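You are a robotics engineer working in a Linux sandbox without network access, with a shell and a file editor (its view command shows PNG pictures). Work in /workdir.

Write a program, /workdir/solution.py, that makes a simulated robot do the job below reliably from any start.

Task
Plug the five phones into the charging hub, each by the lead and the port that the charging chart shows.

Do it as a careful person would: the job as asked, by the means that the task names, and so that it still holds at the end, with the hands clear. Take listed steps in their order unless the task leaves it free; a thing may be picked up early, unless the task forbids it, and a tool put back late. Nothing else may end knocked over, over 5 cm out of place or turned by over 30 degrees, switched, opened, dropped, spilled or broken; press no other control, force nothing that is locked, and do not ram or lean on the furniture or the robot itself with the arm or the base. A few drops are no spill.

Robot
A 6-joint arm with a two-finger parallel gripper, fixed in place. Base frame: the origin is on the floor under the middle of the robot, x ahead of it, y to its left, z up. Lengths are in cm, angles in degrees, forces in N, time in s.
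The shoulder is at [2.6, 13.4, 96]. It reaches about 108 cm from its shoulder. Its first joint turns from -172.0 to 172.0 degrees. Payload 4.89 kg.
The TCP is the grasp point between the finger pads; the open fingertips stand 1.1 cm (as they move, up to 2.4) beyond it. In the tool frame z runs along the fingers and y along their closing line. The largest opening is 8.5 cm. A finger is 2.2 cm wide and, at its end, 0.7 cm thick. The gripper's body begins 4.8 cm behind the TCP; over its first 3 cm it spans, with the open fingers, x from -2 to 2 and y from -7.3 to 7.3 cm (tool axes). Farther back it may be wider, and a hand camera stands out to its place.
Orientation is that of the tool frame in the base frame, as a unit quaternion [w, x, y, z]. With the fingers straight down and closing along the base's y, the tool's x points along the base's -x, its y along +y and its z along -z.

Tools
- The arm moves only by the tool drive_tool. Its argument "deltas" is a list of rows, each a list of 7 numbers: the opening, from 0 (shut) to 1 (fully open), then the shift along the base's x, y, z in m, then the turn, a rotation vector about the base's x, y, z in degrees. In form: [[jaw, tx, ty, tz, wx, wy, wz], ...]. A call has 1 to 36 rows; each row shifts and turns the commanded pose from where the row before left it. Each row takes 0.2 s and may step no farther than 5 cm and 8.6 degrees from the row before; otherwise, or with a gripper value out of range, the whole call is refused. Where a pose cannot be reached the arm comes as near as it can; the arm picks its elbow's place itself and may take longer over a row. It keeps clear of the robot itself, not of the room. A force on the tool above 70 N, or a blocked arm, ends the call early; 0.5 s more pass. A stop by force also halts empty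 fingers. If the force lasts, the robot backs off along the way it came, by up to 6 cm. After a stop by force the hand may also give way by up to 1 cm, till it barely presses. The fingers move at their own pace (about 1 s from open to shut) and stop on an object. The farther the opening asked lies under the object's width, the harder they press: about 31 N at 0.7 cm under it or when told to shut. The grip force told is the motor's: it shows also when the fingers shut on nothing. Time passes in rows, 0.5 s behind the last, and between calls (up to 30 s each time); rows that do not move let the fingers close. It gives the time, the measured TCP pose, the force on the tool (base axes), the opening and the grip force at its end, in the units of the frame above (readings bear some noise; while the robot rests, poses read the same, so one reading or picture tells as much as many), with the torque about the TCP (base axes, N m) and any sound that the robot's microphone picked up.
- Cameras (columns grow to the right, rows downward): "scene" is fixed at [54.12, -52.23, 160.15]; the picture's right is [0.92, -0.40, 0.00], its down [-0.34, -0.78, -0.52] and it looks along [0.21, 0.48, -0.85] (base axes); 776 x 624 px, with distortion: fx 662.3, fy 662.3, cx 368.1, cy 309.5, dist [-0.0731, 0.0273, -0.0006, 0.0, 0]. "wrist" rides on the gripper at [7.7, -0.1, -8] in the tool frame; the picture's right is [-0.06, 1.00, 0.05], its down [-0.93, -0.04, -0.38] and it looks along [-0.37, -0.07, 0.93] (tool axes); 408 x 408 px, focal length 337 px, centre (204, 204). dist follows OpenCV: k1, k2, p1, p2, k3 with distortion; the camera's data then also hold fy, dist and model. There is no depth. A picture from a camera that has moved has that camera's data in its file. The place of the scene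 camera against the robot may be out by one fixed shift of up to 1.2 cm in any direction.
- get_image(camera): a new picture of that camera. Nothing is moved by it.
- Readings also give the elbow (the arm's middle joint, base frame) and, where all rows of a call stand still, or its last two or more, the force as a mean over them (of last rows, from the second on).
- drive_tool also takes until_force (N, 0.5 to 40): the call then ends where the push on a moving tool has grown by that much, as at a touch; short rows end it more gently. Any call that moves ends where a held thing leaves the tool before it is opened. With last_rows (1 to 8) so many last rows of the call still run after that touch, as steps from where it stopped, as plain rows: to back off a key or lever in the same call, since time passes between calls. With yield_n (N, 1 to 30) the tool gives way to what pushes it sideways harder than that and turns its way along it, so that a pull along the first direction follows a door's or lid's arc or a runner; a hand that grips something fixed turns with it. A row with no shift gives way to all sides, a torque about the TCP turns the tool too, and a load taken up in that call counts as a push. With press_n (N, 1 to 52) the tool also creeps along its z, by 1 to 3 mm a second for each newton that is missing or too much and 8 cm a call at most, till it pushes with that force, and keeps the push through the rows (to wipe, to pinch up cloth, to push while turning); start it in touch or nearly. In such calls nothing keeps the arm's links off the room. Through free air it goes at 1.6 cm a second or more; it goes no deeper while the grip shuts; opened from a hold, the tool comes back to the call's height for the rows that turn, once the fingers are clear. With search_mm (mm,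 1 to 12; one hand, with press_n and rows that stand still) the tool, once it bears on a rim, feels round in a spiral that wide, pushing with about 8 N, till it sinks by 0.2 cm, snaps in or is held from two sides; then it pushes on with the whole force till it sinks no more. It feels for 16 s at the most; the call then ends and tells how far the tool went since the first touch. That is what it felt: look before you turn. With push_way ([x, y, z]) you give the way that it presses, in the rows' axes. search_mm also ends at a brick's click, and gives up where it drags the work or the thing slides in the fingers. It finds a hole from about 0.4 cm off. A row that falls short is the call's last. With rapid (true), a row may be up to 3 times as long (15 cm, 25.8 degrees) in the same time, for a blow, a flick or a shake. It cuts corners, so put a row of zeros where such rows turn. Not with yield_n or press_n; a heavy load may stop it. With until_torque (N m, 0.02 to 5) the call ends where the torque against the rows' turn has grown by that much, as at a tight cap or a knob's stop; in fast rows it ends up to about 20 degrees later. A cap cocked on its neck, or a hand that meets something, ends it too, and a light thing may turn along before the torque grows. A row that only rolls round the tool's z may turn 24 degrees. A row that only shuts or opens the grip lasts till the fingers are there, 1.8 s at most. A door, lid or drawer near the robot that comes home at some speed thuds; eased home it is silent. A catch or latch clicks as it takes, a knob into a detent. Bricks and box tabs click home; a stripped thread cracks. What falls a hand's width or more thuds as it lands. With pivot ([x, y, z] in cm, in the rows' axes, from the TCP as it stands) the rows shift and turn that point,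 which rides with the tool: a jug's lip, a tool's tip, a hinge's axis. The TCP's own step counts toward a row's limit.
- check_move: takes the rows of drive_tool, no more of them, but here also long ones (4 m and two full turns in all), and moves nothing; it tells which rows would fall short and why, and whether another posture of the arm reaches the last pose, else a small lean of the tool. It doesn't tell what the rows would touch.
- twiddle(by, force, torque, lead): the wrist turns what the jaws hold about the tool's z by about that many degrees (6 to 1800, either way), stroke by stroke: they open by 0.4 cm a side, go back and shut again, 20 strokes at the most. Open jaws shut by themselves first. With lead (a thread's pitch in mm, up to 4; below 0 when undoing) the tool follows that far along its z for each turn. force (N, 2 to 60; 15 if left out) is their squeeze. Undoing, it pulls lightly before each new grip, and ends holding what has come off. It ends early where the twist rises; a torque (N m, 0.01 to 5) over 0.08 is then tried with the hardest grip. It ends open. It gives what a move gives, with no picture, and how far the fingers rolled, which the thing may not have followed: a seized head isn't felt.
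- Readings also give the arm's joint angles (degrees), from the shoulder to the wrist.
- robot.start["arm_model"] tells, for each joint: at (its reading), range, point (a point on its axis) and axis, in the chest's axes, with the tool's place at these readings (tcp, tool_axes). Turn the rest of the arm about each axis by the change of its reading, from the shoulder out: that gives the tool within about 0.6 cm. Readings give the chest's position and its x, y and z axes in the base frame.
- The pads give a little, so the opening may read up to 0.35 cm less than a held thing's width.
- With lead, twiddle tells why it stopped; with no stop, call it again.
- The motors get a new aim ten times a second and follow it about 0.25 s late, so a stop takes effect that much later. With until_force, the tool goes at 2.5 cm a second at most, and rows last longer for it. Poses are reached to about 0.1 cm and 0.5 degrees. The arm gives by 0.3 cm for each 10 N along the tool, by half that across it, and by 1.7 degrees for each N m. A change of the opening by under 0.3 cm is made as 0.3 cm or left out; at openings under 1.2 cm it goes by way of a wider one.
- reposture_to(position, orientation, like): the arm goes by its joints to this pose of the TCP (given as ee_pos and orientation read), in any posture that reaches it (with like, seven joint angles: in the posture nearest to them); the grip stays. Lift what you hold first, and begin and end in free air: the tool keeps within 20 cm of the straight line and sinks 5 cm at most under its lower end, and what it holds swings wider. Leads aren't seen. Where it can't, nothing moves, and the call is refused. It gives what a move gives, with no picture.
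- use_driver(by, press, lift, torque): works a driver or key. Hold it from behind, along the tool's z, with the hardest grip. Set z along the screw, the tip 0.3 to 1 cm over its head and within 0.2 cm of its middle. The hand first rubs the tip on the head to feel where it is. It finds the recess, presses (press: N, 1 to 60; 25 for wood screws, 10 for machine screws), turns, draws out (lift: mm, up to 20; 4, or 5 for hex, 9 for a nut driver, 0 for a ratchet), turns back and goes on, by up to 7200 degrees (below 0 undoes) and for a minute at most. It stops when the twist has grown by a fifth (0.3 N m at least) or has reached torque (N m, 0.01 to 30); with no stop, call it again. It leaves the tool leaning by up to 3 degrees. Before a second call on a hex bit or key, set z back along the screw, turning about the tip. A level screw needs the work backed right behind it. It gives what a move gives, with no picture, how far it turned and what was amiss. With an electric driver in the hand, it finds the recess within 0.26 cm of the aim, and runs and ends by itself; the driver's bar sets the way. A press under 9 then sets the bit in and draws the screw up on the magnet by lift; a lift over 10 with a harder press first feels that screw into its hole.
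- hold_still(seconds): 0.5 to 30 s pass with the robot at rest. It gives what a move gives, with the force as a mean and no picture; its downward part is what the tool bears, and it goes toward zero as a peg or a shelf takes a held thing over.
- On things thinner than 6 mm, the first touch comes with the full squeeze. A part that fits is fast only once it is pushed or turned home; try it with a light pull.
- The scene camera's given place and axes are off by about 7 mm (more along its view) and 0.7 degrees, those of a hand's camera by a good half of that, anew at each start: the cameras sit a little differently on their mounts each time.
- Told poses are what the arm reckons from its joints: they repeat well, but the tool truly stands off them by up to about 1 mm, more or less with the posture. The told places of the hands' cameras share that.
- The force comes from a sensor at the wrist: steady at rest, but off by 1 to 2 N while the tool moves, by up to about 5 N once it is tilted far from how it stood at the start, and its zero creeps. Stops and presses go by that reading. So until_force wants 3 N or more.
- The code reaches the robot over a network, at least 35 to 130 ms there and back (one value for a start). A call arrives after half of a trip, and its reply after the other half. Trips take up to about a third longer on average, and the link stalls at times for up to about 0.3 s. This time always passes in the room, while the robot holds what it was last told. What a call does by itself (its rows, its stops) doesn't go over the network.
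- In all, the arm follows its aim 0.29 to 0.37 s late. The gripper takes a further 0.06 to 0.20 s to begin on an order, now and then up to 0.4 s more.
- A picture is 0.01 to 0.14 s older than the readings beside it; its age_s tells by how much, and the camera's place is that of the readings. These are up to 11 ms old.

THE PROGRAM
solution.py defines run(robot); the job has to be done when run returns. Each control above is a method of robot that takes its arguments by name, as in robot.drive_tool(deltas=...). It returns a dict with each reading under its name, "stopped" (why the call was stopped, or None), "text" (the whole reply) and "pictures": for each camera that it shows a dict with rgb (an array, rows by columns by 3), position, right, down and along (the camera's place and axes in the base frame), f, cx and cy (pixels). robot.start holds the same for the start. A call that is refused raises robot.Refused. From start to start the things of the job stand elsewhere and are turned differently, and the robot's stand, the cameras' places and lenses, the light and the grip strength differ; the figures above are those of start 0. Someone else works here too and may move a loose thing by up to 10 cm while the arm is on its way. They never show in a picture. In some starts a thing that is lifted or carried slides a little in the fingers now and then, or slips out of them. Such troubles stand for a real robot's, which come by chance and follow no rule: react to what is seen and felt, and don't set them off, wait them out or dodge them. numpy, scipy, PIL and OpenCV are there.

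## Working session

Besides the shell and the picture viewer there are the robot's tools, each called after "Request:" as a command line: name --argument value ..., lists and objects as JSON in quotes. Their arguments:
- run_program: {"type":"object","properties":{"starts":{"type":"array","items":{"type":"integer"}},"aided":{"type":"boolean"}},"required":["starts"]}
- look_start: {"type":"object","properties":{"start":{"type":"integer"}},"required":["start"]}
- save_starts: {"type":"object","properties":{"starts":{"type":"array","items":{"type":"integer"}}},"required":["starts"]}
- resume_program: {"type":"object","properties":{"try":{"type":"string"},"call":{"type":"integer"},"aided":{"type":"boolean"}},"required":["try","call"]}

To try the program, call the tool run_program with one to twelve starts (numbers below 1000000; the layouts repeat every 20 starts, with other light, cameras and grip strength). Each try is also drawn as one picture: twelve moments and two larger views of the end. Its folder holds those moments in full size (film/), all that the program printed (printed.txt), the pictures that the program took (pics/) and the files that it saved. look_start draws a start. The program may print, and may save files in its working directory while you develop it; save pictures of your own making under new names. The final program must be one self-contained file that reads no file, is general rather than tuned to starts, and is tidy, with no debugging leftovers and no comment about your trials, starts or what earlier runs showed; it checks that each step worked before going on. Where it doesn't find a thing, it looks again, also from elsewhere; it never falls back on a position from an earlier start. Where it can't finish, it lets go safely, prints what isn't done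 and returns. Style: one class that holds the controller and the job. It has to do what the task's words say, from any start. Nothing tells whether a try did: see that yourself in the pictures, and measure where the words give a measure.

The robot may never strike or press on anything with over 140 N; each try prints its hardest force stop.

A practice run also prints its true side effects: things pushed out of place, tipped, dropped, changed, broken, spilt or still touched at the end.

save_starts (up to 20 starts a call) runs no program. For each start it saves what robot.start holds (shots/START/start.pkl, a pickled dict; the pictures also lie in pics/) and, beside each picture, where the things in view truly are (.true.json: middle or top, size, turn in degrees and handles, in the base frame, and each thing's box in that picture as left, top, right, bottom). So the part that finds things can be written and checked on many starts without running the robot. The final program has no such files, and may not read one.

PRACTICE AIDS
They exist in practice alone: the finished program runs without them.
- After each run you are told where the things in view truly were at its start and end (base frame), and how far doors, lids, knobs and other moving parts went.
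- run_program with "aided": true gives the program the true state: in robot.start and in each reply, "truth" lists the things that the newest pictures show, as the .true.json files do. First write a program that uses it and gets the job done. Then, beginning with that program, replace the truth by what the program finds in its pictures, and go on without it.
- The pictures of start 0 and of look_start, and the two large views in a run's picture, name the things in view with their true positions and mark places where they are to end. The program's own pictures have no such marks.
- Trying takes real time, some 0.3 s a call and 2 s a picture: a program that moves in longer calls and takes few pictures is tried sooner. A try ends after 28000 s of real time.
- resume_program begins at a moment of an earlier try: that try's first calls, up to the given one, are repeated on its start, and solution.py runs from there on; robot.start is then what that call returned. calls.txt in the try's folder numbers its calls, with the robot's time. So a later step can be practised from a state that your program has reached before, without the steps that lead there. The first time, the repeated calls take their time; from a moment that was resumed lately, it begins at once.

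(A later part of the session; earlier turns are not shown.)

```bash
cd /workdir && ls src dev && wc -l src/* && cat src/00_head.py src/10_geometry.py src/20_station.py
```

```text
dev:
ba0.py
ba1.py
base.py
brief.py
cal0.pkl
collect.py
ed.py
ev.py
exp.py
lib.py
mont.py
mv.py
t1.py
t2.py
t3.py
tail.py

src:
00_head.py
10_geometry.py
20_station.py
30_plugs.py
40_clutter.py
50_motion.py
60_setup.py
70_job.py
75_handling.py
   40 src/00_head.py
   97 src/10_geometry.py
  179 src/20_station.py
  202 src/30_plugs.py
  114 src/40_clutter.py
  153 src/50_motion.py
   91 src/60_setup.py
  100 src/70_job.py
  259 src/75_handling.py
 1235 total
"""Plugs five phones into a charging hub, by the leads and ports that the chart shows.

Lengths are in cm, angles in degrees, forces in N, all in the robot's base frame.
A pose of the tool is a position and a turn (yaw, pitch, roll); with no turn the
fingers point down and the hand camera looks ahead from behind them.
"""
import functools
import itertools
from types import SimpleNamespace as Record

import cv2
import numpy as np
from scipy import ndimage
from scipy.optimize import least_squares, linear_sum_assignment
from scipy.spatial.transform import Rotation

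COUNT = 5
MOST_TRIES = 9              # at any one plug
UP = np.array([0.0, 0.0, 1.0])
FINGERS_DOWN = np.diag([-1.0, 1.0, -1.0])

FULL_OPENING = 8.5
FINGER_REACH = 2.4          # from the TCP to the fingertips, at small openings
FINGER_HALF_WIDTH = 1.1
FINGER_THICKNESS = 0.7
# Two edges of a finger and its links: half width, distance from the pad, height over the tip.
FINGER_EDGES = ([(1.1, 0.7, 0), (1.1, 1.4, 1), (1.35, 1.5, 3.3), (1.35, 3.2, 4.7), (1.35, 4.1, 7), (1.35, 5.3, 8.8)],
                [(1.1, 0, 0), (1.1, 0, 3.8), (1.95, 1.9, 4.1), (2, 1.5, 9)])

HOLES = {"hub": (1.3, 0.54), "phone": (0.94, 0.36)}
RIM = 0.09                  # the bright edging of a port
PORT_HEIGHT = 4.2           # of the hub's ports over its foot
SURROUNDS = {"hub": (2.6, 2.9), "phone": (4.3, 0.6)}      # casing beside and over a port

# Length, width and height of a plug's parts, by the kind of port that it fits.
BODIES = {"hub": np.array([2.55, 1.7, 0.9]), "phone": np.array([2.45, 1.25, 0.76])}
TIPS = {"hub": np.array([0.95, 1.25, 0.48]), "phone": np.array([0.7, 0.85, 0.3])}
SLEEVE = np.array([0.9, 0.6, 0.6])
CORD_WIDTH, CORD_LENGTH = 0.37, 45.0
PUSHES = {"hub": 22, "phone": 13}           # the first force tried to seat a plug


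# ---------------------------------------------------------------- geometry

def heading(yaw):
    return np.array([np.cos(np.radians(yaw)), np.sin(np.radians(yaw)), 0.0])


def bearing(vector):
    return float(np.degrees(np.arctan2(vector[1], vector[0])))


def wrap(angle):
    return (angle + 180.0) % 360.0 - 180.0


def axes_of(turn):
    """Columns ahead, left and up for a turn; a positive pitch raises the nose."""
    return Rotation.from_euler("ZXY", [turn[0], turn[2], -turn[1]], degrees=True).as_matrix()


def turn_of(axes):
    yaw, roll, dip = Rotation.from_matrix(axes).as_euler("ZXY", degrees=True)
    return np.array([yaw, -dip, roll])


def steps(half, step):
    return np.arange(-round(half / step), round(half / step) + 1) * step


def lattice(origin, along, us, across, vs):
    """Points of a plane, with `us` along the columns and `vs` down the rows."""
    return origin + us[None, :, None] * along + vs[:, None, None] * across


def project(view, points):
    local = (np.asarray(points) - view.position) @ view.axes.T
    return local[..., :2] / np.maximum(local[..., 2:], 0.5) * view.focal + view.centre


def ray(view, pixels):
    flat = (np.asarray(pixels, float) - view.centre) / view.focal
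    way = np.concatenate([flat, np.ones(flat.shape[:-1] + (1,))], -1) @ view.axes
    return way / np.linalg.norm(way, axis=-1, keepdims=True)


def on_level(view, pixels, height):
    way = ray(view, pixels)
    return view.position + way * (height - view.position[2]) / np.minimum(way[..., 2:], -1e-3)


def triangulate(sightings):
    """The point nearest to the rays of (view, pixel) pairs, and its largest miss."""
    across = [np.eye(3) - np.outer(ray(v, px), ray(v, px)) for v, px in sightings]
    places = [view.position for view, _ in sightings]
    point = np.linalg.lstsq(sum(across), sum(a @ p for a, p in zip(across, places)), rcond=None)[0]
    return point, max(np.linalg.norm(a @ (point - p)) for a, p in zip(across, places))


def sample(view, points, image=None):
    """An image of the view (its colours if left out) at a 2-D array of points."""
    pixels = project(view, points).astype(np.float32)
    return cv2.remap(view.rgb if image is None else image, pixels[..., 0], pixels[..., 1],
                     cv2.INTER_LINEAR, borderMode=cv2.BORDER_REPLICATE)


def in_sight(view, points):
    pixels = np.rint(project(view, points)).astype(int)
    rows, columns = view.clear.shape
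    return view.clear[np.clip(pixels[..., 1], 0, rows - 1), np.clip(pixels[..., 0], 0, columns - 1)]


def remounted(view, error):
    """The view with its camera shifted and turned by six numbers in its own axes."""
    return Record(**{**vars(view), "position": view.position + error[:3] @ view.axes,
                     "axes": Rotation.from_rotvec(error[3:]).as_matrix() @ view.axes})


def vertex(before, at, after):
    """Offset of the top of a parabola through three equally spaced values."""
    return np.clip(0.5 * (before - after) / np.minimum(before - 2 * at + after, -1e-9), -1, 1)


def disc(radius):
    return cv2.getStructuringElement(cv2.MORPH_ELLIPSE, (2 * int(radius) + 1,) * 2)


def peaks(scores, least, apart):
    """Rows and columns of the local maxima over `least`."""
    return np.argwhere((scores > least) & (scores >= ndimage.maximum_filter(scores, apart)))


def chroma(rgb):
    """A colour's hue and saturation as a complex number, of length 0 to 1."""
    rgb = np.asarray(rgb, np.float32)
    red, green, blue = rgb[..., 0], rgb[..., 1], rgb[..., 2]
    return (red - (green + blue) / 2 + 0.866j * (green - blue)) / np.maximum(rgb.max(-1), 1e-3)


# ---------------------------------------------------------------- phones, ports and chart

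def colour_patches(view):
    """Broad patches of one strong colour that lie wholly in the picture."""
    smooth = cv2.GaussianBlur(view.rgb, (0, 0), 1.0)
    tint = chroma(smooth / np.percentile(smooth[view.clear], 70, axis=0))
    strong = (np.abs(tint) > 0.17) & (smooth.max(-1) > 35)
    inner = cv2.erode(view.clear.astype(np.uint8), disc(1)) > 0
    patches = []
    for hue in np.exp(1j * np.radians(np.arange(0, 360, 10))):
        band = ndimage.binary_fill_holes(strong & (np.abs(np.angle(tint / hue, deg=True)) < 22))
        labels, _ = ndimage.label(cv2.morphologyEx(band.astype(np.uint8), cv2.MORPH_OPEN, disc(4)))
        for label in np.flatnonzero(np.bincount(labels.ravel())[1:] > 300) + 1:
            inside = labels == label
            if inner[inside].all() and abs(np.angle(tint[inside].mean() / hue, deg=True)) < 7:
                outline = cv2.convexHull(np.argwhere(inside)[:, ::-1].astype(np.float32))[:, 0]
                moments = cv2.moments(outline)
                patches.append(Record(view=view, outline=outline, tint=tint[inside].mean(),
                                      middle=np.array([moments["m10"], moments["m01"]]) / moments["m00"]))
    return patches


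def as_phone(patch, level):
    """The middle and length of a patch if it has a phone's size at that level, else None."""
    outline = on_level(patch.view, patch.outline, level)[:, :2].astype(np.float32)
    centre, sides, _ = cv2.minAreaRect(outline)
    if 5.5 < min(sides) < 9.5 and 13 < max(sides) < 19.5:
        return Record(middle=np.array([*centre, level]), length=max(sides) - 1.5)
    return None


def rough_phones(views):
    """The coloured phones, on the level at which views from two places agree on them."""
    patches, levels, phones = sum(map(colour_patches, views), []), [], []
    for one, other in itertools.combinations(patches, 2):
        if (np.linalg.norm(one.view.position - other.view.position) > 8
                and abs(np.angle(one.tint / other.tint, deg=True)) < 15):
            middle, miss = triangulate([(one.view, one.middle), (other.view, other.middle)])
            if miss < 0.8 and as_phone(one, middle[2]) and as_phone(other, middle[2]):
                levels.append(middle[2])
    for patch in patches if levels else []:
        phone = as_phone(patch, np.median(levels))
        if phone and all(np.linalg.norm(phone.middle - known.middle) > 6 for known in phones):
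            phones.append(phone)
    return phones


def port_scores(view, kind, middle, left, half_width, half_height, step):
    """How well a dark hole in a bright rim explains the picture at points of an upright plane."""
    width, height = HOLES[kind]
    us, vs = steps(width / 2 + 0.3, step), steps(height / 2 + 0.19, step)
    outside = np.maximum(np.abs(us)[None] - width / 2, np.abs(vs)[:, None] - height / 2)
    hole, whole = (1 - np.tanh(outside / 0.07)) / 2, (1 - np.tanh((outside - RIM) / 0.07)) / 2
    parts = np.stack([np.ones(hole.size), hole.ravel(), whole.ravel()], 1)
    patterns = np.vstack([np.linalg.qr(parts)[0].T[1:], np.linalg.pinv(parts)[1]])
    points = lattice(middle, left, steps(half_width + us[-1], step), UP, steps(half_height + vs[-1], step))
    colours = cv2.GaussianBlur(sample(view, points), (0, 0), 0.035 / step).astype(float)
    first, second, darker = (cv2.filter2D(colours, -1, pattern.reshape(hole.shape)) for pattern in patterns)
    spread = cv2.blur(colours ** 2, hole.shape[::-1]) - cv2.blur(colours, hole.shape[::-1]) ** 2
    scores = (first ** 2 + second ** 2).sum(-1) / (hole.size * (spread.sum(-1) + 2))
    seen = cv2.erode(in_sight(view, points).astype(np.uint8), np.ones(hole.shape, np.uint8))
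    inner = np.s_[len(vs) // 2:-(len(vs) // 2), len(us) // 2:-(len(us) // 2)]
    return (scores * seen * (darker.sum(-1) < 0))[inner], points[inner]


def sight_port(views, kind, guess, left, slack):
    """(view, pixel) pairs for the port near a guessed place, and how well they fit."""
    sightings, fits, step = [], [], 0.025
    for view in views:
        if not in_sight(view, guess):
            continue
        scores, points = port_scores(view, kind, guess, left, slack, slack, step)
        row, column = np.add(np.unravel_index(scores[1:-1, 1:-1].argmax(), scores[1:-1, 1:-1].shape), 1)
        if scores[row, column] > 0.55 and scores[row - 1:row + 2, column - 1:column + 2].min() > 0:
            shift = vertex(*scores[row, column - 1:column + 2]) * left + vertex(*scores[row - 1:row + 2, column]) * UP
            sightings.append((view, project(view, points[row, column] + step * shift)))
            fits.append(scores[row, column])
    return sightings, sum(fits)


def find_ports(views, kind, middle, left, half_width, half_height):
    """Places near an upright plane at which several views agree on a port, best first."""
    ahead, spots, guesses, ports = np.cross(left, UP), [], [], []
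    for view in views:
        scores, points = port_scores(view, kind, middle, left, half_width, half_height, 0.05)
        spots += [(view, project(view, points[row, column])) for row, column in peaks(scores, 0.35, 15)]
    for pair in itertools.combinations(spots, 2):
        point, miss = triangulate(pair)
        if (miss < 0.12 and abs((point - middle) @ ahead) < 3.5
                and all(np.linalg.norm(point - known) > 0.4 for known in guesses)):
            guesses.append(point)
    for guess in guesses:
        sightings, fit = sight_port(views, kind, guess, left, 0.3)
        if len(sightings) > 1:
            point, miss = triangulate(sightings)
            if miss < 0.12 and all(np.linalg.norm(point - known) > 0.5 for _, known in ports):
                ports.append((fit, point))
    return [point for _, point in sorted(ports, key=lambda port: -port[0])]


def even_row(ports, left):
    """Five evenly spaced ports on one level, from left to right, or None."""
    for chosen in itertools.combinations(ports[:9], COUNT):
        row = np.array(sorted(chosen, key=lambda point: -point @ left))
        gaps = np.diff(row, axis=0)
        if np.abs(gaps - gaps.mean(0)).max() < 0.4 and abs(gaps[:, 2].mean()) < 0.2:
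            return row
    return None


def fit_mount(sightings, ports):
    """The hand camera's mounting error and the ports' places that explain all sightings."""
    def misfit(values):
        places = values[6:].reshape(-1, 3)
        misses = [project(remounted(view, values[:6]), place) - pixel
                  for place, seen in zip(places, sightings) for view, pixel in seen]
        return np.concatenate(misses + [values[:3] * 0.7, values[3:6] * 30])
    fit = least_squares(misfit, np.concatenate([np.zeros(6), np.ravel(ports)]), loss="soft_l1", f_scale=0.5)
    return fit.x[:6], fit.x[6:].reshape(-1, 3), float(np.abs(fit.fun[:-6]).mean())


def chart_rows(view, middle, left):
    """(bar colour, phone colour) of the chart's rows from the top, against its paper; or None."""
    back = axes_of((bearing(left) - 90, 60, 0))[:, 0]
    points = lattice(middle, -left, steps(24, 0.1), -back, steps(18, 0.1))
    picture, seen = sample(view, points), in_sight(view, points)
    paper = cv2.morphologyEx(cv2.GaussianBlur(picture, (0, 0), 1.2), cv2.MORPH_CLOSE, np.ones((21, 1), np.uint8))
    inked = (((picture + 1) / (paper + 1)).min(-1) < 0.84) & seen
    long = np.zeros(inked.shape, np.uint8)
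    for rise in range(-5, 6):
        stroke = cv2.line(np.zeros((11, 51), np.uint8), (0, 5 - rise), (50, 5 + rise), 1)
        long |= cv2.morphologyEx(cv2.erode(inked.astype(np.uint8), disc(1)), cv2.MORPH_OPEN, stroke | stroke[::-1, ::-1])
    labels, _ = ndimage.label(long)
    bars = []
    for label, (rows, columns) in enumerate(ndimage.find_objects(labels), 1):
        where = np.argwhere(labels == label)
        length = columns.stop - columns.start
        if 90 < length < 260 and len(where) / length < 12:
            bars.append(Record(line=np.polyfit(where[:, 1], where[:, 0], 1), first=columns.start,
                               last=columns.stop, row=(rows.start + rows.stop) / 2))
    for chosen in itertools.combinations(sorted(bars, key=lambda bar: bar.row), COUNT):
        gaps = np.diff([bar.row for bar in chosen])
        if gaps.min() > 20 and np.ptp(gaps) < 0.3 * gaps.mean() and np.ptp([bar.last for bar in chosen]) < 60:
            rows = [chart_row(picture, seen, bar, gaps.mean()) for bar in chosen]
            if all(rows):
                return rows
    return None


def chart_row(picture, seen, bar, pitch):
    """The colours of one bar of the chart and of the phone drawn at its right end."""
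    columns = np.arange((bar.first + bar.last) // 2, bar.last + int(pitch), dtype=np.float32)
    offsets = np.arange(-int(0.3 * pitch), int(0.3 * pitch) + 1)
    rows = (np.polyval(bar.line, columns)[None] + offsets[:, None]).astype(np.float32)
    strip = cv2.remap(picture, np.tile(columns, (len(offsets), 1)), rows, cv2.INTER_LINEAR)
    level = len(offsets) // 2
    paper = np.percentile(strip[:level // 2].reshape(-1, 3), 75, axis=0)
    strip = strip / paper
    colour = np.median(strip[level - 1:level + 2, :20].reshape(-1, 3), axis=0)
    line = strip[level - 1:level + 2].mean(0)
    changed = np.flatnonzero(np.linalg.norm(line[4:] - line[:-4], axis=1) > 0.2)
    if not len(changed):
        return None
    first, last = changed[0] + 4 + int(0.14 * pitch), changed[0] + 4 + int(0.42 * pitch)
    if last >= len(columns) or columns[last] >= seen.shape[1] or not seen[int(rows[level, last]), int(columns[last])]:
        return None
    return colour, np.median(strip[level // 3:level + 1, first:last].reshape(-1, 3), axis=0)


def pair_colours(wanted, present):
    """For each wanted colour the index of its match, and the worst difference in tint."""
    def tint(colours):
        values = chroma(np.array(colours))
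        return values / np.maximum(np.abs(values), 0.35)
    difference = np.abs(tint(wanted)[:, None] - tint(present)[None])
    rows, columns = linear_sum_assignment(difference)
    return columns, difference[rows, columns].max()
```

```bash
cd /workdir && cat src/30_plugs.py src/40_clutter.py
```

```text
# ---------------------------------------------------------------- leads and plugs

def ramp(values, zero, one):
    return np.clip((values - zero) / (one - zero), 0, 1)


def tone_of(colour):
    return "vivid" if abs(chroma(colour)) > 0.3 else "dark" if max(colour) < 0.42 else "pale"


def table_colours(view, bare, window):
    """The picture as it would be with nothing on the table, from the pixels marked as bare."""
    rows, columns = np.indices(bare.shape)
    neutral = ((rows + columns) % 2 * 255)[..., None]
    median = cv2.medianBlur(np.where(bare[..., None], view.rgb, neutral).astype(np.uint8), 2 * int(window / 2) + 1)
    return cv2.blur(median.astype(np.float32), (7, 7)) + 1


def lead_shares(view, leads, scale):
    """For each lead, how much it covers of each pixel that has the table behind it."""
    smooth = cv2.GaussianBlur(view.rgb, (0, 0), 0.7) + 1
    ratio = smooth / table_colours(view, view.open, min(8 * scale, 200))
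    plain = view.open & (np.abs(chroma(ratio)) < 0.05) & (ratio.max(-1) > 0.7)
    ratio = smooth / table_colours(view, plain, min(5 * scale, 200))
    tint, light, wanted = chroma(ratio), ratio.mean(-1), chroma(leads)
    off = np.abs(np.angle(tint[..., None] * wanted.conj(), deg=True))
    off += [360 * (tone_of(colour) != "vivid") for colour in leads]
    strong, shares = ramp(np.abs(tint), 0.14, 0.5), []
    for index, colour in enumerate(leads):
        if tone_of(colour) == "vivid":
            shares.append(strong * (off.argmin(-1) == index) * (off[..., index] < 40))
        elif tone_of(colour) == "dark":
            shares.append(ramp(light, 0.74, 0.38) * ramp(strong, 0.6, 0.25))
        else:
            cool = np.abs(tint) * np.cos(np.radians(off[..., index]))
            shares.append(ramp(cool, 0.02, 0.08) * ramp(strong, 0.6, 0.25) * ramp(light, 0.62, 0.8))
    return (np.array(shares) * view.open).astype(np.float32)


def plug_parts(kind):
    """(place along the plug's axis, size) of its body, its metal tip and its cord's sleeve."""
    body, tip = BODIES[kind], TIPS[kind]
    return [(0.0, body), ((body[0] + tip[0]) / 2, tip), (-(body[0] + SLEEVE[0]) / 2, SLEEVE)]


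def outside_plug(plug, points):
    """How far points lie outside a plug, by the largest excess along one of its axes."""
    local = (points - plug.centre) @ axes_of(plug.turn)
    return np.min([(np.abs(local - [shift, 0, 0]) - size / 2).max(-1) for shift, size in plug_parts(plug.kind)], axis=0)


def box_corners(centre, turn, size):
    return centre + np.array(list(itertools.product((-0.5, 0.5), repeat=3))) * size @ axes_of(turn).T


def plug_mask(view, plugs, margin):
    """The pixels that some plugs cover."""
    mask = np.zeros(view.clear.shape, np.uint8)
    for plug in plugs:
        for shift, size in plug_parts(plug.kind):
            corners = box_corners(plug.centre + shift * axes_of(plug.turn)[:, 0], plug.turn, size + 2 * margin)
            cv2.fillConvexPoly(mask, cv2.convexHull(np.rint(project(view, corners)).astype(np.int32)), 1)
    return mask > 0


def plug_points(plug):
    """Points all over a plug's upper side."""
    points = [[shift + x, y, size[2] / 2] for shift, size in plug_parts(plug.kind)
              for x in np.linspace(-0.5, 0.5, 7) * size[0] for y in np.linspace(-0.5, 0.5, 5) * size[1]]
    return plug.centre + np.array(points) @ axes_of(plug.turn).T


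@functools.lru_cache(None)
def plug_pattern(kind, yaw, step):
    """Weights that answer to a plug seen from above, with its cord behind and none in front."""
    points = lattice(np.zeros(3), heading(0), steps(3.3, step), heading(90), steps(3.3, step))
    along, across = points @ heading(yaw), np.abs(points @ heading(yaw + 90))
    length, width, _ = BODIES[kind] / 2

    def band(first, last, half):
        return ramp(np.maximum(np.maximum(first - along, along - last), across - half), step / 2, -step / 2)

    body, tail = band(-length, length, width), band(-length - 1.3, -length, 0.25)
    ring = band(-length - 0.55, length, width + 0.55) * (1 - band(-length - 0.1, 9, width + 0.1)) * (across > 0.5)
    nose = band(length + TIPS[kind][0], length + 1.8, 0.4) + 0.3 * band(length + 0.1, length + 0.6, width)
    return sum(weight * part / part.sum()
               for weight, part in ((0.8, body), (0.2, tail), (-0.8, ring), (-0.2, nose))).astype(np.float32)


def plan_of(views, middle, half_x, half_y, step=0.15):
    """The leads' shares on the level of `middle`, mostly from the views that look straight down."""
    points = lattice(middle, heading(0), steps(half_x, step), heading(90), steps(half_y, step))
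    total, weights = 0.0, 1e-6
    for view in views:
        sight, pixels = points - view.position, project(view, points).astype(np.float32)
        steep = (sight[..., 2] ** 2 / (sight ** 2).sum(-1)) ** 4
        total += steep * np.array([cv2.remap(share, pixels, None, cv2.INTER_LINEAR) for share in view.shares])
        weights += steep * cv2.remap(view.open.astype(np.float32), pixels, None, cv2.INTER_LINEAR)
    return Record(points=points, step=step, shares=(total / weights).astype(np.float32))


def cord_behind(plan, plug):
    """The arc along which a thin cord of the plug's colour leaves its back, and how clearly (0 to 1)."""
    lengths = np.arange(1, 19) * 0.3
    yaws = np.radians(plug.turn[0] + steps(20, 4)[:, None, None] + steps(18, 2)[None, :, None] * lengths)
    backward = -np.stack([np.cos(yaws), np.sin(yaws)], -1)
    start = plug.centre - (BODIES[plug.kind][0] / 2 + SLEEVE[0]) * heading(plug.turn[0]) - plan.points[0, 0]
    arcs, aside = start[:2] + 0.3 * np.cumsum(backward, axis=2), 0.6 * backward[..., ::-1] * [1, -1]
    on, left, right = (ndimage.map_coordinates(plan.shares[plug.lead], np.moveaxis(line, -1, 0)[::-1] / plan.step, order=1)
                       for line in (arcs, arcs + aside, arcs - aside))
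    ridges = on - np.maximum(left, right)
    clearness = ramp(ridges, 0.05, 0.35).mean(-1)
    best = np.unravel_index((clearness + 0.5 * on.mean(-1)).argmax(), clearness.shape)
    return plan.points[0, 0] + np.pad(arcs[best], ((0, 0), (0, 1))), clearness[best]


def best_pairing(choices):
    """One plug from each list, so that no two overlap and their scores add up highest."""
    def worth(plugs):
        plugs = [plug for plug in plugs if plug]
        overlap = sum((outside_plug(one, plug_points(other) * [1, 1, 0] + one.centre[2] * UP) < -0.1).mean()
                      for one, other in itertools.permutations(plugs, 2))
        return sum(plug.score - 0.55 for plug in plugs) - 3 * overlap
    return max(itertools.product(*[plugs[:6] + [None] for plugs in choices]), key=worth)


def spot_plugs(plan, lead, kind):
    """Likely places of one plug in a plan, best first."""
    shares, margin, found = plan.shares[lead], round(3.3 / plan.step), []
    padded, yaws = np.pad(shares, margin), np.arange(-180, 180, 7.5)
    blobs, _ = ndimage.label(cv2.GaussianBlur(shares, (0, 0), 0.5 / plan.step) > 0.38)
    for rows, columns in ndimage.find_objects(blobs):
        window = padded[rows.start:rows.stop + 2 * margin, columns.start:columns.stop + 2 * margin]
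        scores = np.array([cv2.matchTemplate(window, plug_pattern(kind, yaw, plan.step), cv2.TM_CCORR) for yaw in yaws])
        tops = (scores > 0.35) & (scores >= ndimage.maximum_filter(scores, 11, mode=("wrap", "nearest", "nearest")))
        for index, row, column in sorted(np.argwhere(tops), key=lambda at: -scores[tuple(at)])[:8]:
            plug = Record(lead=lead, kind=kind, centre=plan.points[rows, columns][row, column],
                          turn=np.array([yaws[index], 0, 0]))
            plug.cord, clearness = cord_behind(plan, plug)
            plug.score = scores[index, row, column] + 0.3 * clearness
            found.append(plug)
    return sorted(found, key=lambda plug: -plug.score)


def outline_edges(view, plug, box, reach):
    """Rows (corner, next corner, pixel x, pixel y) for edges seen near the outline of the plug's body."""
    corners = project(view, box)
    scale = view.focal[0] / ((plug.centre - view.position) @ view.axes[2])
    ring = cv2.convexHull(corners.astype(np.float32), returnPoints=False)[:, 0]
    offsets, edges, tried = steps(reach, 0.025), [], 0
    for first, second in zip(ring, np.roll(ring, -1)):
        side = corners[second] - corners[first]
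        count = int(np.linalg.norm(side) / scale / 0.2)
        if not count:
            continue
        outward = np.array([side[1], -side[0]]) / np.linalg.norm(side)
        outward *= np.sign(outward @ (corners[first] - corners.mean(0)))
        pixels = lattice(corners[first], outward * scale, offsets, side, (np.arange(count) + 0.5) / count)
        across = cv2.remap(view.shares[plug.lead], pixels.astype(np.float32), None, cv2.INTER_LINEAR)
        drop = ndimage.gaussian_filter1d(-across, 2.5, order=1, mode="nearest") * 6.3
        best = (drop * np.exp(-0.7 * (offsets / reach) ** 2)).argmax(1)
        known = cv2.remap(view.open.astype(np.uint8), pixels.astype(np.float32), None, cv2.INTER_NEAREST).all(1)
        edges += [(first, second, *pixels[row, at]) for row, at in enumerate(best) if known[row] and drop[row, at] > 0.2]
        tried += known.sum()
    return np.array(edges).reshape(-1, 4), tried


def fit_plug(views, plug, top_only):
    """The plug moved so that its outline lies on the edges seen; `support` tells how much of it does.

    Of a pale plug only the top stands out, for its shaded sides look like its shadow.
    """
    start, values = np.concatenate([plug.centre, plug.turn, [0.0]]), np.zeros(7)

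    def box_at(pose):
        corners = box_corners(pose[:3], pose[3:6], BODIES[plug.kind] + 2 * pose[6])
        return corners[1::2] if top_only else corners

    def misses(change):
        box, result = box_at(start + change), []
        for view, (edges, _) in zip(views, seen):
            corners = project(view, box)
            first = corners[edges[:, 0].astype(int)]
            side, offset = corners[edges[:, 1].astype(int)] - first, edges[:, 2:] - first
            scale = view.focal[0] / ((plug.centre - view.position) @ view.axes[2])
            result.append((side[:, 0] * offset[:, 1] - side[:, 1] * offset[:, 0])
                          / (np.linalg.norm(side, axis=1) + 1e-6) / scale)
        return np.concatenate(result + [change * [0.02, 0.02, 0.05, 0.001, 0.006, 0.008, 0.3]])

    def soft(squares):
        weights = np.where(np.arange(len(squares)) < len(squares) - 7, 1 / (1 + squares), 1.0)
        return np.array([np.where(weights < 1, np.log1p(squares), squares), weights, 0 * squares])

    for reach in (0.45, 0.3, 0.2):
        seen = [outline_edges(view, plug, box_at(start + values), reach) for view in views]
        fit = least_squares(misses, values, loss=soft, f_scale=0.2 * reach, max_nfev=15,
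                            x_scale=[0.1, 0.1, 0.1, 4, 4, 4, 0.05])
        values = fit.x
    support = (np.abs(fit.fun[:-7]) < 0.08).sum() / max(1, sum(tried for _, tried in seen))
    return Record(**{**vars(plug), "centre": (start + values)[:3], "turn": (start + values)[3:6], "support": support})


# ---------------------------------------------------------------- cords and room for the fingers

def cord_points(views, leads, plugs, middle):
    """Points on the middle lines of the cords that lie or hang round a spot of the table."""
    heights, step = np.arange(CORD_WIDTH / 2, 5.5, 0.15), 0.125
    grid = lattice(middle, heading(0), steps(7.5, step), heading(90), steps(7.5, step))
    points = grid + heights[:, None, None, None] * UP
    pixels = [project(view, points).astype(np.float32).reshape(-1, len(grid), 2) for view in views]
    low, found = (heights < 0.9)[:, None, None], []

    def lift(image, where):
        return cv2.remap(image.astype(np.float32), where, None, cv2.INTER_LINEAR).reshape(points.shape[:3])

    covered = [lift(plug_mask(view, plugs, 0.05), where) > 0.5 for view, where in zip(views, pixels)]
    for lead, colour in enumerate(leads):
        own = [plug for plug in plugs if plug.lead == lead]
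        least, total, count = 1.0, 0.0, 0
        for view, where, behind_plug in zip(views, pixels, covered):
            free = view.open & ~plug_mask(view, own, 0.1)
            share = ramp(view.shares[lead], 0.5, 0.9) if tone_of(colour) == "dark" else view.shares[lead]
            blur = 0.13 * view.focal[0] / np.linalg.norm(view.position - middle)
            seen = lift(cv2.GaussianBlur(share * free, (0, 0), blur), where)
            known = (lift(free, where) > 0.5) & ~(behind_plug & low)
            least, total, count = np.minimum(least, np.where(known, seen, 1)), total + seen * known, count + known
        strength = np.where((least > 0.25) & (count >= 2), total / (count + 0.3), 0)
        ridge = strength > np.maximum(0.3, 0.95 * ndimage.maximum_filter(strength, (13, 5, 5)))
        labels, _ = ndimage.label(ndimage.maximum_filter(ridge, 5))
        long = [label for label, (_, rows, columns) in enumerate(ndimage.find_objects(labels), 1)
                if np.hypot(rows.stop - rows.start - 4, columns.stop - columns.start - 4) * step > 1.6]
        found += [points[ridge & (labels == label)] for label in long]
    return np.vstack([np.zeros((0, 3))] + [cord for cord in found
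                                           if all(outside_plug(plug, cord).max() > 0.6 for plug in plugs)])


def hand_points(tips, turn, opening):
    """Points on the outer edges of the fingers and their links, for a place of the fingertips' middle."""
    edges = np.concatenate([np.linspace(low, high, 6) for edge in FINGER_EDGES for low, high in zip(edge, edge[1:])])
    edges = edges + [0, opening / 2, 0]
    return tips + np.concatenate([edges * [x, y, 1] for x in (-1, 1) for y in (-1, 1)]) @ axes_of(turn).T


def gap_to(points, tips, yaw, opening):
    """How far, seen from above, the nearest point keeps off the fingertips and the space between them."""
    offsets = points - tips
    return np.maximum(np.abs(offsets @ heading(yaw)) - FINGER_HALF_WIDTH,
                      np.abs(offsets @ heading(yaw + 90)) - opening / 2 - FINGER_THICKNESS).min(initial=9.0)


def grips_on(plug):
    """Where the fingers can take a plug; only a `firm` grip lets them push it home."""
    body = BODIES[plug.kind]
    past_body = body[0] / 2 + FINGER_HALF_WIDTH + 0.15
    places = [(shift, body, cost) for shift, cost in ((-0.2, 0), (-0.55, 0.3), (0, 0.4), (-0.9, 0.8), (-1.25, 1.6),
                                                      (-1.7, 4), (0.6, 4), (1.1, 4), (1.6, 4.1))]
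    places += [(-past_body, SLEEVE, 4.3), (past_body, TIPS[plug.kind], 4.6)]
    grips = [Record(spot=plug.centre + shift * heading(plug.turn[0]), yaw=plug.turn[0], width=size[1], height=size[2],
                    cost=cost, firm=cost < 4) for shift, size, cost in places]
    return grips + [Record(spot=plug.cord[at], yaw=bearing(plug.cord[at - 2] - plug.cord[at + 2]), width=CORD_WIDTH,
                           height=CORD_WIDTH, cost=4.2 + 0.01 * at ** 2, firm=False) for at in (3, 6, 9, 12, 15)]


def likely_course(one, other):
    """Roughly where a cord will run between its two plugs."""
    ends = [plug.centre - 2 * heading(plug.turn[0]) for plug in (one, other)]
    along = np.linspace(0, 1, 40)[:, None]
    for bulge in np.arange(3, 34, 1.5):
        pulls = [end - bulge * heading(plug.turn[0]) for end, plug in zip(ends, (one, other))]
        course = ((1 - along) ** 3 * ends[0] + 3 * along * (1 - along) ** 2 * pulls[0]
                  + 3 * along ** 2 * (1 - along) * pulls[1] + along ** 3 * ends[1])
        if np.linalg.norm(np.diff(course, axis=0), axis=1).sum() > CORD_LENGTH:
            break
    return course


def first_to_plug(ends, side_of, depth_of):
    """The loose end to take first, so that cords already laid get least in the way of later ones."""
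    loose = [end for end in ends if end.plug and not end.seated and end.tries < MOST_TRIES]
    if not loose:
        return None
    centres, ports = np.array([end.plug.centre for end in loose]), np.array([end.port for end in loose])
    cramped, known = ramp(depth_of(centres), 9, 3), {}

    def hindrance(one, other):
        """How much the cord between two plugs would cover each loose end, or get caught on its cord."""
        if (id(one), id(other)) not in known:
            course = likely_course(one, other)
            gaps = np.linalg.norm((course[:, None] - centres)[..., :2], axis=2)
            own = np.array([end.plug is other for end in loose])
            low, high = side_of(course).min(), side_of(course).max()
            inside = ramp(np.maximum(low - side_of(centres), side_of(centres) - high), 3, -1) * ~own
            known[id(one), id(other)] = (ramp(np.where(own, gaps[:-8].min(0), gaps.min(0)), 6, 2) * (1 + 3 * cramped)
                                         + inside * (0.15 + ramp(np.maximum(low - side_of(ports), side_of(ports) - high), 0, 30)))
        return known[id(one), id(other)]

    @functools.lru_cache(None)
    def trouble(left):
        if not left:
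            return 0.0, None
        waiting, costs, choices = {id(loose[index]) for index in left}, np.zeros(len(loose)), []
        for end in ends:
            if id(end) not in waiting and (end.seated or end.plug):
                costs += hindrance(end.home, end.mate.plug) if id(end.mate) in waiting else hindrance(end.home, end.mate.home) / 2
        for index in left:
            end = loose[index]
            cost = costs[index] + 0.3 * max(0, end.tries - 3) * len(left)
            if id(end.mate) in waiting:
                stretch = np.linalg.norm(end.port - end.mate.plug.centre) / CORD_LENGTH
                cost += stretch ** 2 * (0.6 + 4 * ramp(depth_of(end.mate.plug.centre), 8, 3))
            choices.append((cost + trouble(left - {index})[0], index))
        return min(choices)

    return loose[trouble(frozenset(range(len(loose))))[1]]
```

```bash
cd /workdir && cat src/50_motion.py src/60_setup.py src/70_job.py
```

```text
# ---------------------------------------------------------------- the controller and the job

class ChargingJob:
    def __init__(self, robot):
        self.robot = robot
        self.reading = robot.start
        self.aim, self.turn = self.position, turn_of(self.hand)
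        self.opening = FULL_OPENING
        self.snapped = self.popped = False
        self.mount_error = np.zeros(6)
        self.eye = self.as_seen_from_hand(self.make_view(robot.start["pictures"]["wrist"]))
        self.origin = self.ahead = self.left = self.yaw = self.table = None
        self.leads, self.ends = [], []

    # ------------------------------------------------------------ moving

    @property
    def position(self):
        return np.array(self.reading["ee_pos"], float)

    @property
    def hand(self):
        """The measured axes of the hand: ahead, left and up."""
        w, x, y, z = self.reading["orientation"]
        return Rotation.from_quat([x, y, z, w]).as_matrix() @ FINGERS_DOWN

    @property
    def force(self):
        return np.array(self.reading.get("mean force", self.reading["ft_force"]), float)

    def rows_to(self, place, turn, stride, swing=8.0):
        """Rows from the commanded pose to another, with turns that never wrap round."""
        count = int(np.ceil(max(1, np.linalg.norm(place - self.aim) / stride,
                                np.abs(turn - self.turn).sum() / swing)))
        axes = [axes_of(between) for between in np.linspace(self.turn, turn, count + 1)]
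        return [[self.opening / FULL_OPENING, *((place - self.aim) / count / 100).tolist(),
                 *Rotation.from_matrix(after @ before.T).as_rotvec(degrees=True).tolist()]
                for before, after in zip(axes, axes[1:])]

    def move(self, place=None, turn=None, opening=None, stride=4.5, rest=0, **limits):
        """Drives straight to a pose; tells whether nothing stopped or hindered the arm."""
        place = self.aim if place is None else np.array(place, float)
        turn = self.turn if turn is None else np.array(turn, float)
        if opening is not None:
            self.opening = float(np.clip(opening, 0, FULL_OPENING))
        rows = self.rows_to(place, turn, stride) + [[self.opening / FULL_OPENING] + [0.0] * 6] * rest
        for first in range(0, len(rows), 36):
            self.reading = self.robot.drive_tool(deltas=rows[first:first + 36], **limits)
            self.snapped |= "snap" in str(self.reading.get("heard"))
            self.popped |= "pop" in str(self.reading.get("heard"))
            if self.reading["stopped"]:
                break
        give = 0.04 * np.linalg.norm(self.force)
        twist = wrap(turn_of(self.hand) - turn)
        arrived = (not self.reading["stopped"] and np.linalg.norm(self.position - place) < 0.4 + give
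                   and np.abs(twist).max() < 1.5 + 2 * give)
        self.aim, self.turn = (place, turn) if arrived else (self.position, self.measured_turn())
        return arrived

    def measured_turn(self):
        turn = turn_of(self.hand)
        turn[0] = self.unwound(turn[0], self.position)
        return turn

    @staticmethod
    def unwound(yaw, place):
        """The same yaw, counted from the middle of the last joint's range at that place."""
        middle = bearing(place) - 10
        return middle + wrap(yaw - middle)

    def move_exactly(self, place, turn=None, stride=2.0):
        """Moves through free air and takes out what the arm misses its aim by."""
        if not self.move(place, turn, stride=stride, rest=1):
            return False
        place, turn = self.aim, self.turn
        for _ in range(3):
            miss, twist = place - self.position, wrap(turn - turn_of(self.hand))
            if np.abs(miss).max() < 0.035 and np.abs(twist).max() < 0.5:
                break
            if not self.move(place + 0.8 * miss, turn + 0.8 * twist, rest=1):
                return False
            self.aim, self.turn = place, turn
        return True

    def reaches(self, place, turn):
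        """Whether the arm gets to a pose with a little to spare."""
        farther = place + 1.5 * heading(bearing(place))
        rows = self.rows_to(farther, np.array(turn, float), 100.0, 45.0)
        try:
            return "would fall short" not in self.robot.check_move(deltas=rows)
        except self.robot.Refused:
            return False

    def travel(self, place, turn, opening=None):
        """Goes to a pose by way of a height that clears the hub and the leads."""
        safe = self.table + FINGER_REACH + 9
        if self.aim[2] < safe - 0.5:
            self.move([*self.aim[:2], safe])
        if place[2] < safe - 0.5:
            self.move([*place[:2], safe], turn, opening)
        return self.move(place, turn, opening, rest=2)

    # ------------------------------------------------------------ looking

    def make_view(self, picture):
        rgb = np.asarray(picture["rgb"], np.float32)
        focal = np.array([picture["f"], picture.get("fy", picture["f"])], float)
        centre = np.array([picture["cx"], picture["cy"]], float)
        if picture.get("dist") is not None:
            lens = np.array([[focal[0], 0, centre[0]], [0, focal[1], centre[1]], [0, 0, 1]])
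            rgb = cv2.undistort(rgb, lens, np.array(picture["dist"], float))
        axes = np.array([picture["right"], picture["down"], picture["along"]], float)
        return remounted(Record(rgb=rgb, focal=focal, centre=centre, axes=axes, clear=None,
                                position=np.array(picture["position"], float)), self.mount_error)

    def as_seen_from_hand(self, view):
        """The view with its camera's place and axes told in the hand's frame."""
        return Record(**{**vars(view), "position": (view.position - self.position) @ self.hand,
                         "axes": view.axes @ self.hand})

    def look(self):
        """A picture from the hand camera, with a mask of where the fingers leave it clear."""
        view = self.make_view(self.robot.get_image(camera="wrist")["pictures"]["wrist"])
        clear = np.zeros(view.rgb.shape[:2], np.uint8)
        clear[2:-2, 2:-2] = 1
        half = self.reading["grip_width"] / 2
        tip = FINGER_REACH - 1.25 * (2 * half / FULL_OPENING) ** 3
        for side in (-1, 1):
            for box in ([(-1.2, 1.2), (half - 0.1, half + 0.9), (-tip - 0.1, 3)],
                        [(-1.2, 1.2), (half, half + 1.7), (0.7 - tip, 3)],
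                        [(-2, 2), (half, 7.5), (3.2 - tip, 5)]):
                corners = project(self.eye, np.array(list(itertools.product(*box))) * [1, side, 1])
                cv2.fillConvexPoly(clear, cv2.convexHull(corners.astype(np.int32)), 0)
        view.clear = clear > 0
        return view

    def look_at(self, target, distance, tilt, yaw=0.0, roll=0.0, lean=None):
        """Looks at a point along a line `tilt` from the vertical, or flatter if out of reach.

        The point shows `lean` from the fingers' direction, by default in the picture's middle.
        """
        if lean is None:
            lean = np.degrees(np.arctan2(self.eye.axes[2, 0], -self.eye.axes[2, 2]))
        sight = np.array([np.sin(np.radians(lean)), self.eye.axes[2, 1], -np.cos(np.radians(lean))])
        for flatter in range(0, 42, 6):
            turn = (self.yaw + yaw, tilt + flatter - lean, roll)
            place = target - axes_of(turn) @ (self.eye.position + distance * sight)
            if self.reaches(place, turn):
                break
        self.travel(place, turn, FULL_OPENING)
        return self.look()

    # ------------------------------------------------------------ learning the station

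    def set_front(self, origin, along):
        """Fixes the line of the ports' faces by a point on it and its direction."""
        self.yaw = wrap(2 * bearing(along) - 180) / 2
        self.origin, self.ahead, self.left = origin, heading(self.yaw), heading(self.yaw + 90)
        self.table = origin[2] - PORT_HEIGHT

    def find_row(self):
        """Finds the row of phones from above; gives the middles of those that stand out."""
        height, views = max(self.aim[2], 105.0), []
        for pitch, yaw in ((25, 0), (20, -20), (20, 20), (5, 0)):
            for side, pan in ((-15, -25), (-15, 5), (0, -15), (12, -15), (12, 10)):
                self.move((52, side, height), (yaw + pan, pitch, 0), FULL_OPENING, rest=2)
                views.append(self.look())
            phones = rough_phones(views)
            while len(phones) >= 3:
                middles = np.array([phone.middle for phone in phones])
                offsets = middles - middles.mean(0)
                self.set_front(middles.mean(0), np.linalg.svd(offsets[:, :2])[2][0])
                if np.abs(offsets @ self.ahead).max() < 2.5:
                    self.origin = self.origin - self.ahead * np.median([phone.length for phone in phones]) / 2
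                    return middles
                phones.pop(np.abs(offsets @ self.ahead).argmax())
        raise RuntimeError("the phones were not found")

    def scan_row(self, right, left, distance, tilt):
        """Overlapping pictures of the row's front."""
        sides = np.linspace(right, left, int((left - right) / 6.5) + 2)
        if (self.aim - self.origin) @ self.left > sides.mean():
            sides = sides[::-1]
        return [self.look_at(self.origin + side * self.left, distance, tilt, lean=20) for side in sides]

    def orbit(self, point):
        """Pictures of one point of the row from many sides."""
        return [self.look_at(point, distance, tilt, yaw, roll, lean=22) for distance, tilt, yaw, roll in (
            (19, 65, 0, 0), (20, 55, 30, 0), (20, 42, 20, -20), (20, 55, 0, -25), (20, 38, 0, 0),
            (20, 55, 0, 25), (20, 42, -20, 20), (20, 55, -30, 0), (17, 50, 0, 0))]

    def calibrate(self, views, hub, ports):
        """Learns from many views of the ports how the hand camera really sits, and corrects all by it."""
        sightings = [sight_port(views, "hub", port, self.left, 1.0)[0] for port in hub]
        sightings += [sight_port(views, "phone", port, self.left, 0.4)[0] for port in ports]
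        error, places, misfit = fit_mount(sightings, [*hub, *ports])
        if misfit > 0.6 or np.linalg.norm(error[:3]) > 2:
            return views, None, ports
        self.mount_error = self.mount_error + error
        self.eye = remounted(self.eye, error)
        self.set_front(places[:COUNT].mean(0), places[0] - places[COUNT - 1])
        return [remounted(view, error) for view in views], places[:COUNT], places[COUNT:]

    def find_station(self):
        """The hub's ports from 1 to 5, the phones' ports, and the phones' colours."""
        known, views = self.find_row(), []
        for distance, tilt, beyond in ((21, 55, 3), (19, 64, 8), (23, 48, 8)):
            sides = self.side_of(known)
            scan = self.scan_row(sides.min() - beyond, sides.max() + beyond, distance, tilt)
            hub = even_row(find_ports(scan, "hub", self.origin, self.left, 50, 3.5), self.left)
            if hub is not None:
                views, hub, _ = self.calibrate(views + scan + self.orbit(hub.mean(0)), hub, [])
            if hub is None:
                continue
            ports = [port for port in find_ports(views, "phone", self.origin, self.left, 55, 1.2)
                     if np.linalg.norm(hub - port, axis=1).min() > 4.5 and abs(port[2] - self.origin[2]) < 0.8
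                     and abs((port - self.origin) @ self.ahead) < 2.2]
            if len(ports) >= COUNT:
                views, hub, ports = self.calibrate(views, hub, ports[:COUNT])
                if hub is not None:
                    return hub, ports, [self.phone_colour(views, port) for port in ports]
            known = np.vstack([known, *ports])
        raise RuntimeError("the ports of the hub and the phones were not all found")

    def phone_colour(self, views, port):
        """The colour of the phone round a port, against that of the table before it."""
        face = lattice(port, self.left, np.r_[-2.5:-0.9:0.2, 1.0:2.6:0.2], UP, steps(0.2, 0.1))
        table = lattice(port - PORT_HEIGHT * UP - 5 * self.ahead, self.left, steps(6, 0.5), self.ahead, steps(2, 0.5))
        view = max(views, key=lambda v: in_sight(v, face).mean() * in_sight(v, table).mean()
                   - 0.01 * abs((v.position - port) @ self.left))
        return np.median(sample(view, face), axis=(0, 1)) / np.median(sample(view, table), axis=(0, 1))

    def read_chart(self, phone_colours):
        """For each port of the hub, the colour of its lead and the index of its phone."""
        for side, distance, tilt in ((0, 44, 62), (0, 52, 70), (8, 46, 55), (-8, 46, 55), (16, 52, 62), (-16, 52, 62)):
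            middle = self.origin + 25 * self.ahead + side * self.left + 7 * UP
            rows = chart_rows(self.look_at(middle, distance, tilt, lean=20), middle, self.left)
            if rows:
                phones, difference = pair_colours([phone for _, phone in rows], phone_colours)
                if difference < 0.7:
                    return [lead for lead, _ in rows], phones
        raise RuntimeError("the charging chart could not be read")

    # ------------------------------------------------------------ finding the plugs

    def learn_job(self):
        """Lists the ten ends of the leads, each with the port that it belongs in."""
        hub, ports, colours = self.find_station()
        self.leads, phones = self.read_chart(colours)
        for lead, phone in enumerate(phones):
            for kind, port in (("hub", hub[lead]), ("phone", ports[phone])):
                home = Record(lead=lead, kind=kind, centre=port - BODIES[kind][0] / 2 * self.ahead,
                              turn=np.array([self.yaw, 0, 0]))
                self.ends.append(Record(lead=lead, kind=kind, port=port, home=home, plug=None, seated=False,
                                        tries=0, snags=0, failed_grasps=[]))
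            self.ends[-1].mate, self.ends[-2].mate = self.ends[-2:]

    def side_of(self, points):
        return (points - self.origin) @ self.left

    def depth_of(self, points):
        """How far points lie in front of the faces of the hub and the phones."""
        ports = np.array(sorted((end.port for end in self.ends), key=self.side_of))
        return np.interp(self.side_of(points), self.side_of(ports), ports @ self.ahead) - points @ self.ahead

    def on_table(self, point, height=0.0):
        return np.array([point[0], point[1], self.table + height])

    def room_round(self, points):
        """The least distance of some points from the hub, the phones and the plugs in them."""
        offsets = (points[:, None] - [end.port for end in self.ends]) @ axes_of((self.yaw, 0, 0))
        beyond = np.stack([-offsets[..., 0], np.abs(offsets[..., 1]), offsets[..., 2]], -1)
        casings = [(0, *SURROUNDS[end.kind]) for end in self.ends]
        plugs = [BODIES[end.kind] * [1, 0.5, 0.5] + [SLEEVE[0] + 0.6, 0, 0] if end.seated else (0, 0, 0) for end in self.ends]
        return min((beyond - casings).max(-1).min(), (beyond - plugs).max(-1).min())

    def look_for_leads(self, spot, distance, tilt=0):
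        """A picture of the table, with each lead's share in its pixels."""
        view = self.look_at(spot, distance, tilt, lean=18)
        pixels = np.dstack(np.indices(view.clear.shape)[::-1])
        depth, depth_above = (self.depth_of(on_level(view, pixels, self.table + height)) for height in (0, 7))
        view.open = view.clear & (depth > -0.5) & (depth_above > 0.1) & (depth < 45)
        view.shares = lead_shares(view, self.leads, view.focal[0] / distance)
        return view

    def without_seated(self, views):
        """The views with the plugs that are in their ports masked out."""
        for view in views:
            view.open = view.open & ~plug_mask(view, [end.home for end in self.ends if end.seated], 0.25)
            view.shares = view.shares * view.open
        return views

    def survey(self, shift=0.0):
        """Looks over the table in front of the row and notes where each loose plug lies."""
        sides = self.side_of(np.array([end.port for end in self.ends]))
        stops = np.linspace(sides.min() - 2 - shift, sides.max() + 5, 5)
        middle = self.on_table(self.origin - (15 + shift) * self.ahead)
        if self.side_of(self.aim) > stops.mean():
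            stops = stops[::-1]
        views = self.without_seated([self.look_for_leads(middle + side * self.left, 38) for side in stops])
        plan = plan_of(views, middle + stops.mean() * self.left + 0.55 * UP, 24, np.ptp(stops) / 2 + 18)
        for lead in range(COUNT):
            ends = [end for end in self.ends if end.lead == lead and not end.seated]
            choices = [spot_plugs(plan, lead, end.kind) for end in ends]
            for plug in sum(choices, []):
                astray = max(abs(self.side_of(plug.centre) - stops.mean()) - np.ptp(stops) / 2 - 6,
                             self.depth_of(plug.centre) - 27)
                plug.score -= 0.25 * ramp(astray, 0, 5)
            for end, plug in zip(ends, best_pairing(choices)):
                end.plug = plug

    def plugs_near(self, views, spot):
        """The loose plugs round a spot, fitted to close views where these show them well."""
        plan, plugs = plan_of(views, spot + 0.55 * UP, 12, 12), []
        for lead, colour in enumerate(self.leads):
            known = [end.plug for end in self.ends if end.lead == lead and end.plug and not end.seated
                     and np.linalg.norm(end.plug.centre - spot) < 9]
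            choices = [[plug for plug in spot_plugs(plan, lead, old.kind) if np.linalg.norm(plug.centre - old.centre) < 4]
                       for old in known]
            for old, plug in zip(known, best_pairing(choices)):
                plug = plug and fit_plug(views, plug, tone_of(colour) == "pale")
                plugs.append(plug if plug and plug.support > 0.4 else old)
        return plugs

    def inspect(self, end):
        """Looks closely at a loose plug; gives it with what lies and hangs round it, or None."""
        spot = self.on_table(end.plug.centre)
        inward = -np.sign(self.side_of(spot))
        inner = any(inward * (self.side_of(spot) - self.side_of(other.port)) > -2 for other in self.ends)
        views = self.without_seated([self.look_for_leads(spot + inward * side * self.left, 22.5, tilt)
                                     for tilt, side in ((0, 0), (6, 7.5), (30, 3.5), (12, -6 if inner else -2))])
        plugs = self.plugs_near(views, spot)
        plug = next(plug for plug in plugs if (plug.lead, plug.kind) == (end.lead, end.kind))
        if plug is end.plug:
            return None
        cords = cord_points(views, self.leads, plugs, spot - 1.5 * heading(plug.turn[0]))
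        from_own = np.linalg.norm((cords[:, None] - plug.cord) * [1, 1, 0.3], axis=2).min(1)
        cords = cords[from_own > 0.33]
        lying = cords[:, 2] < self.table + 0.55
        others = np.reshape([plug_points(other) for other in plugs if other is not plug], (-1, 3))
        return Record(plug=plug, others=others, lying=cords[lying], hanging=cords[~lying],
                      skim=max(0.9, plug.centre[2] - self.table + BODIES[plug.kind][2] / 2 - 0.1) + 0.12)
```

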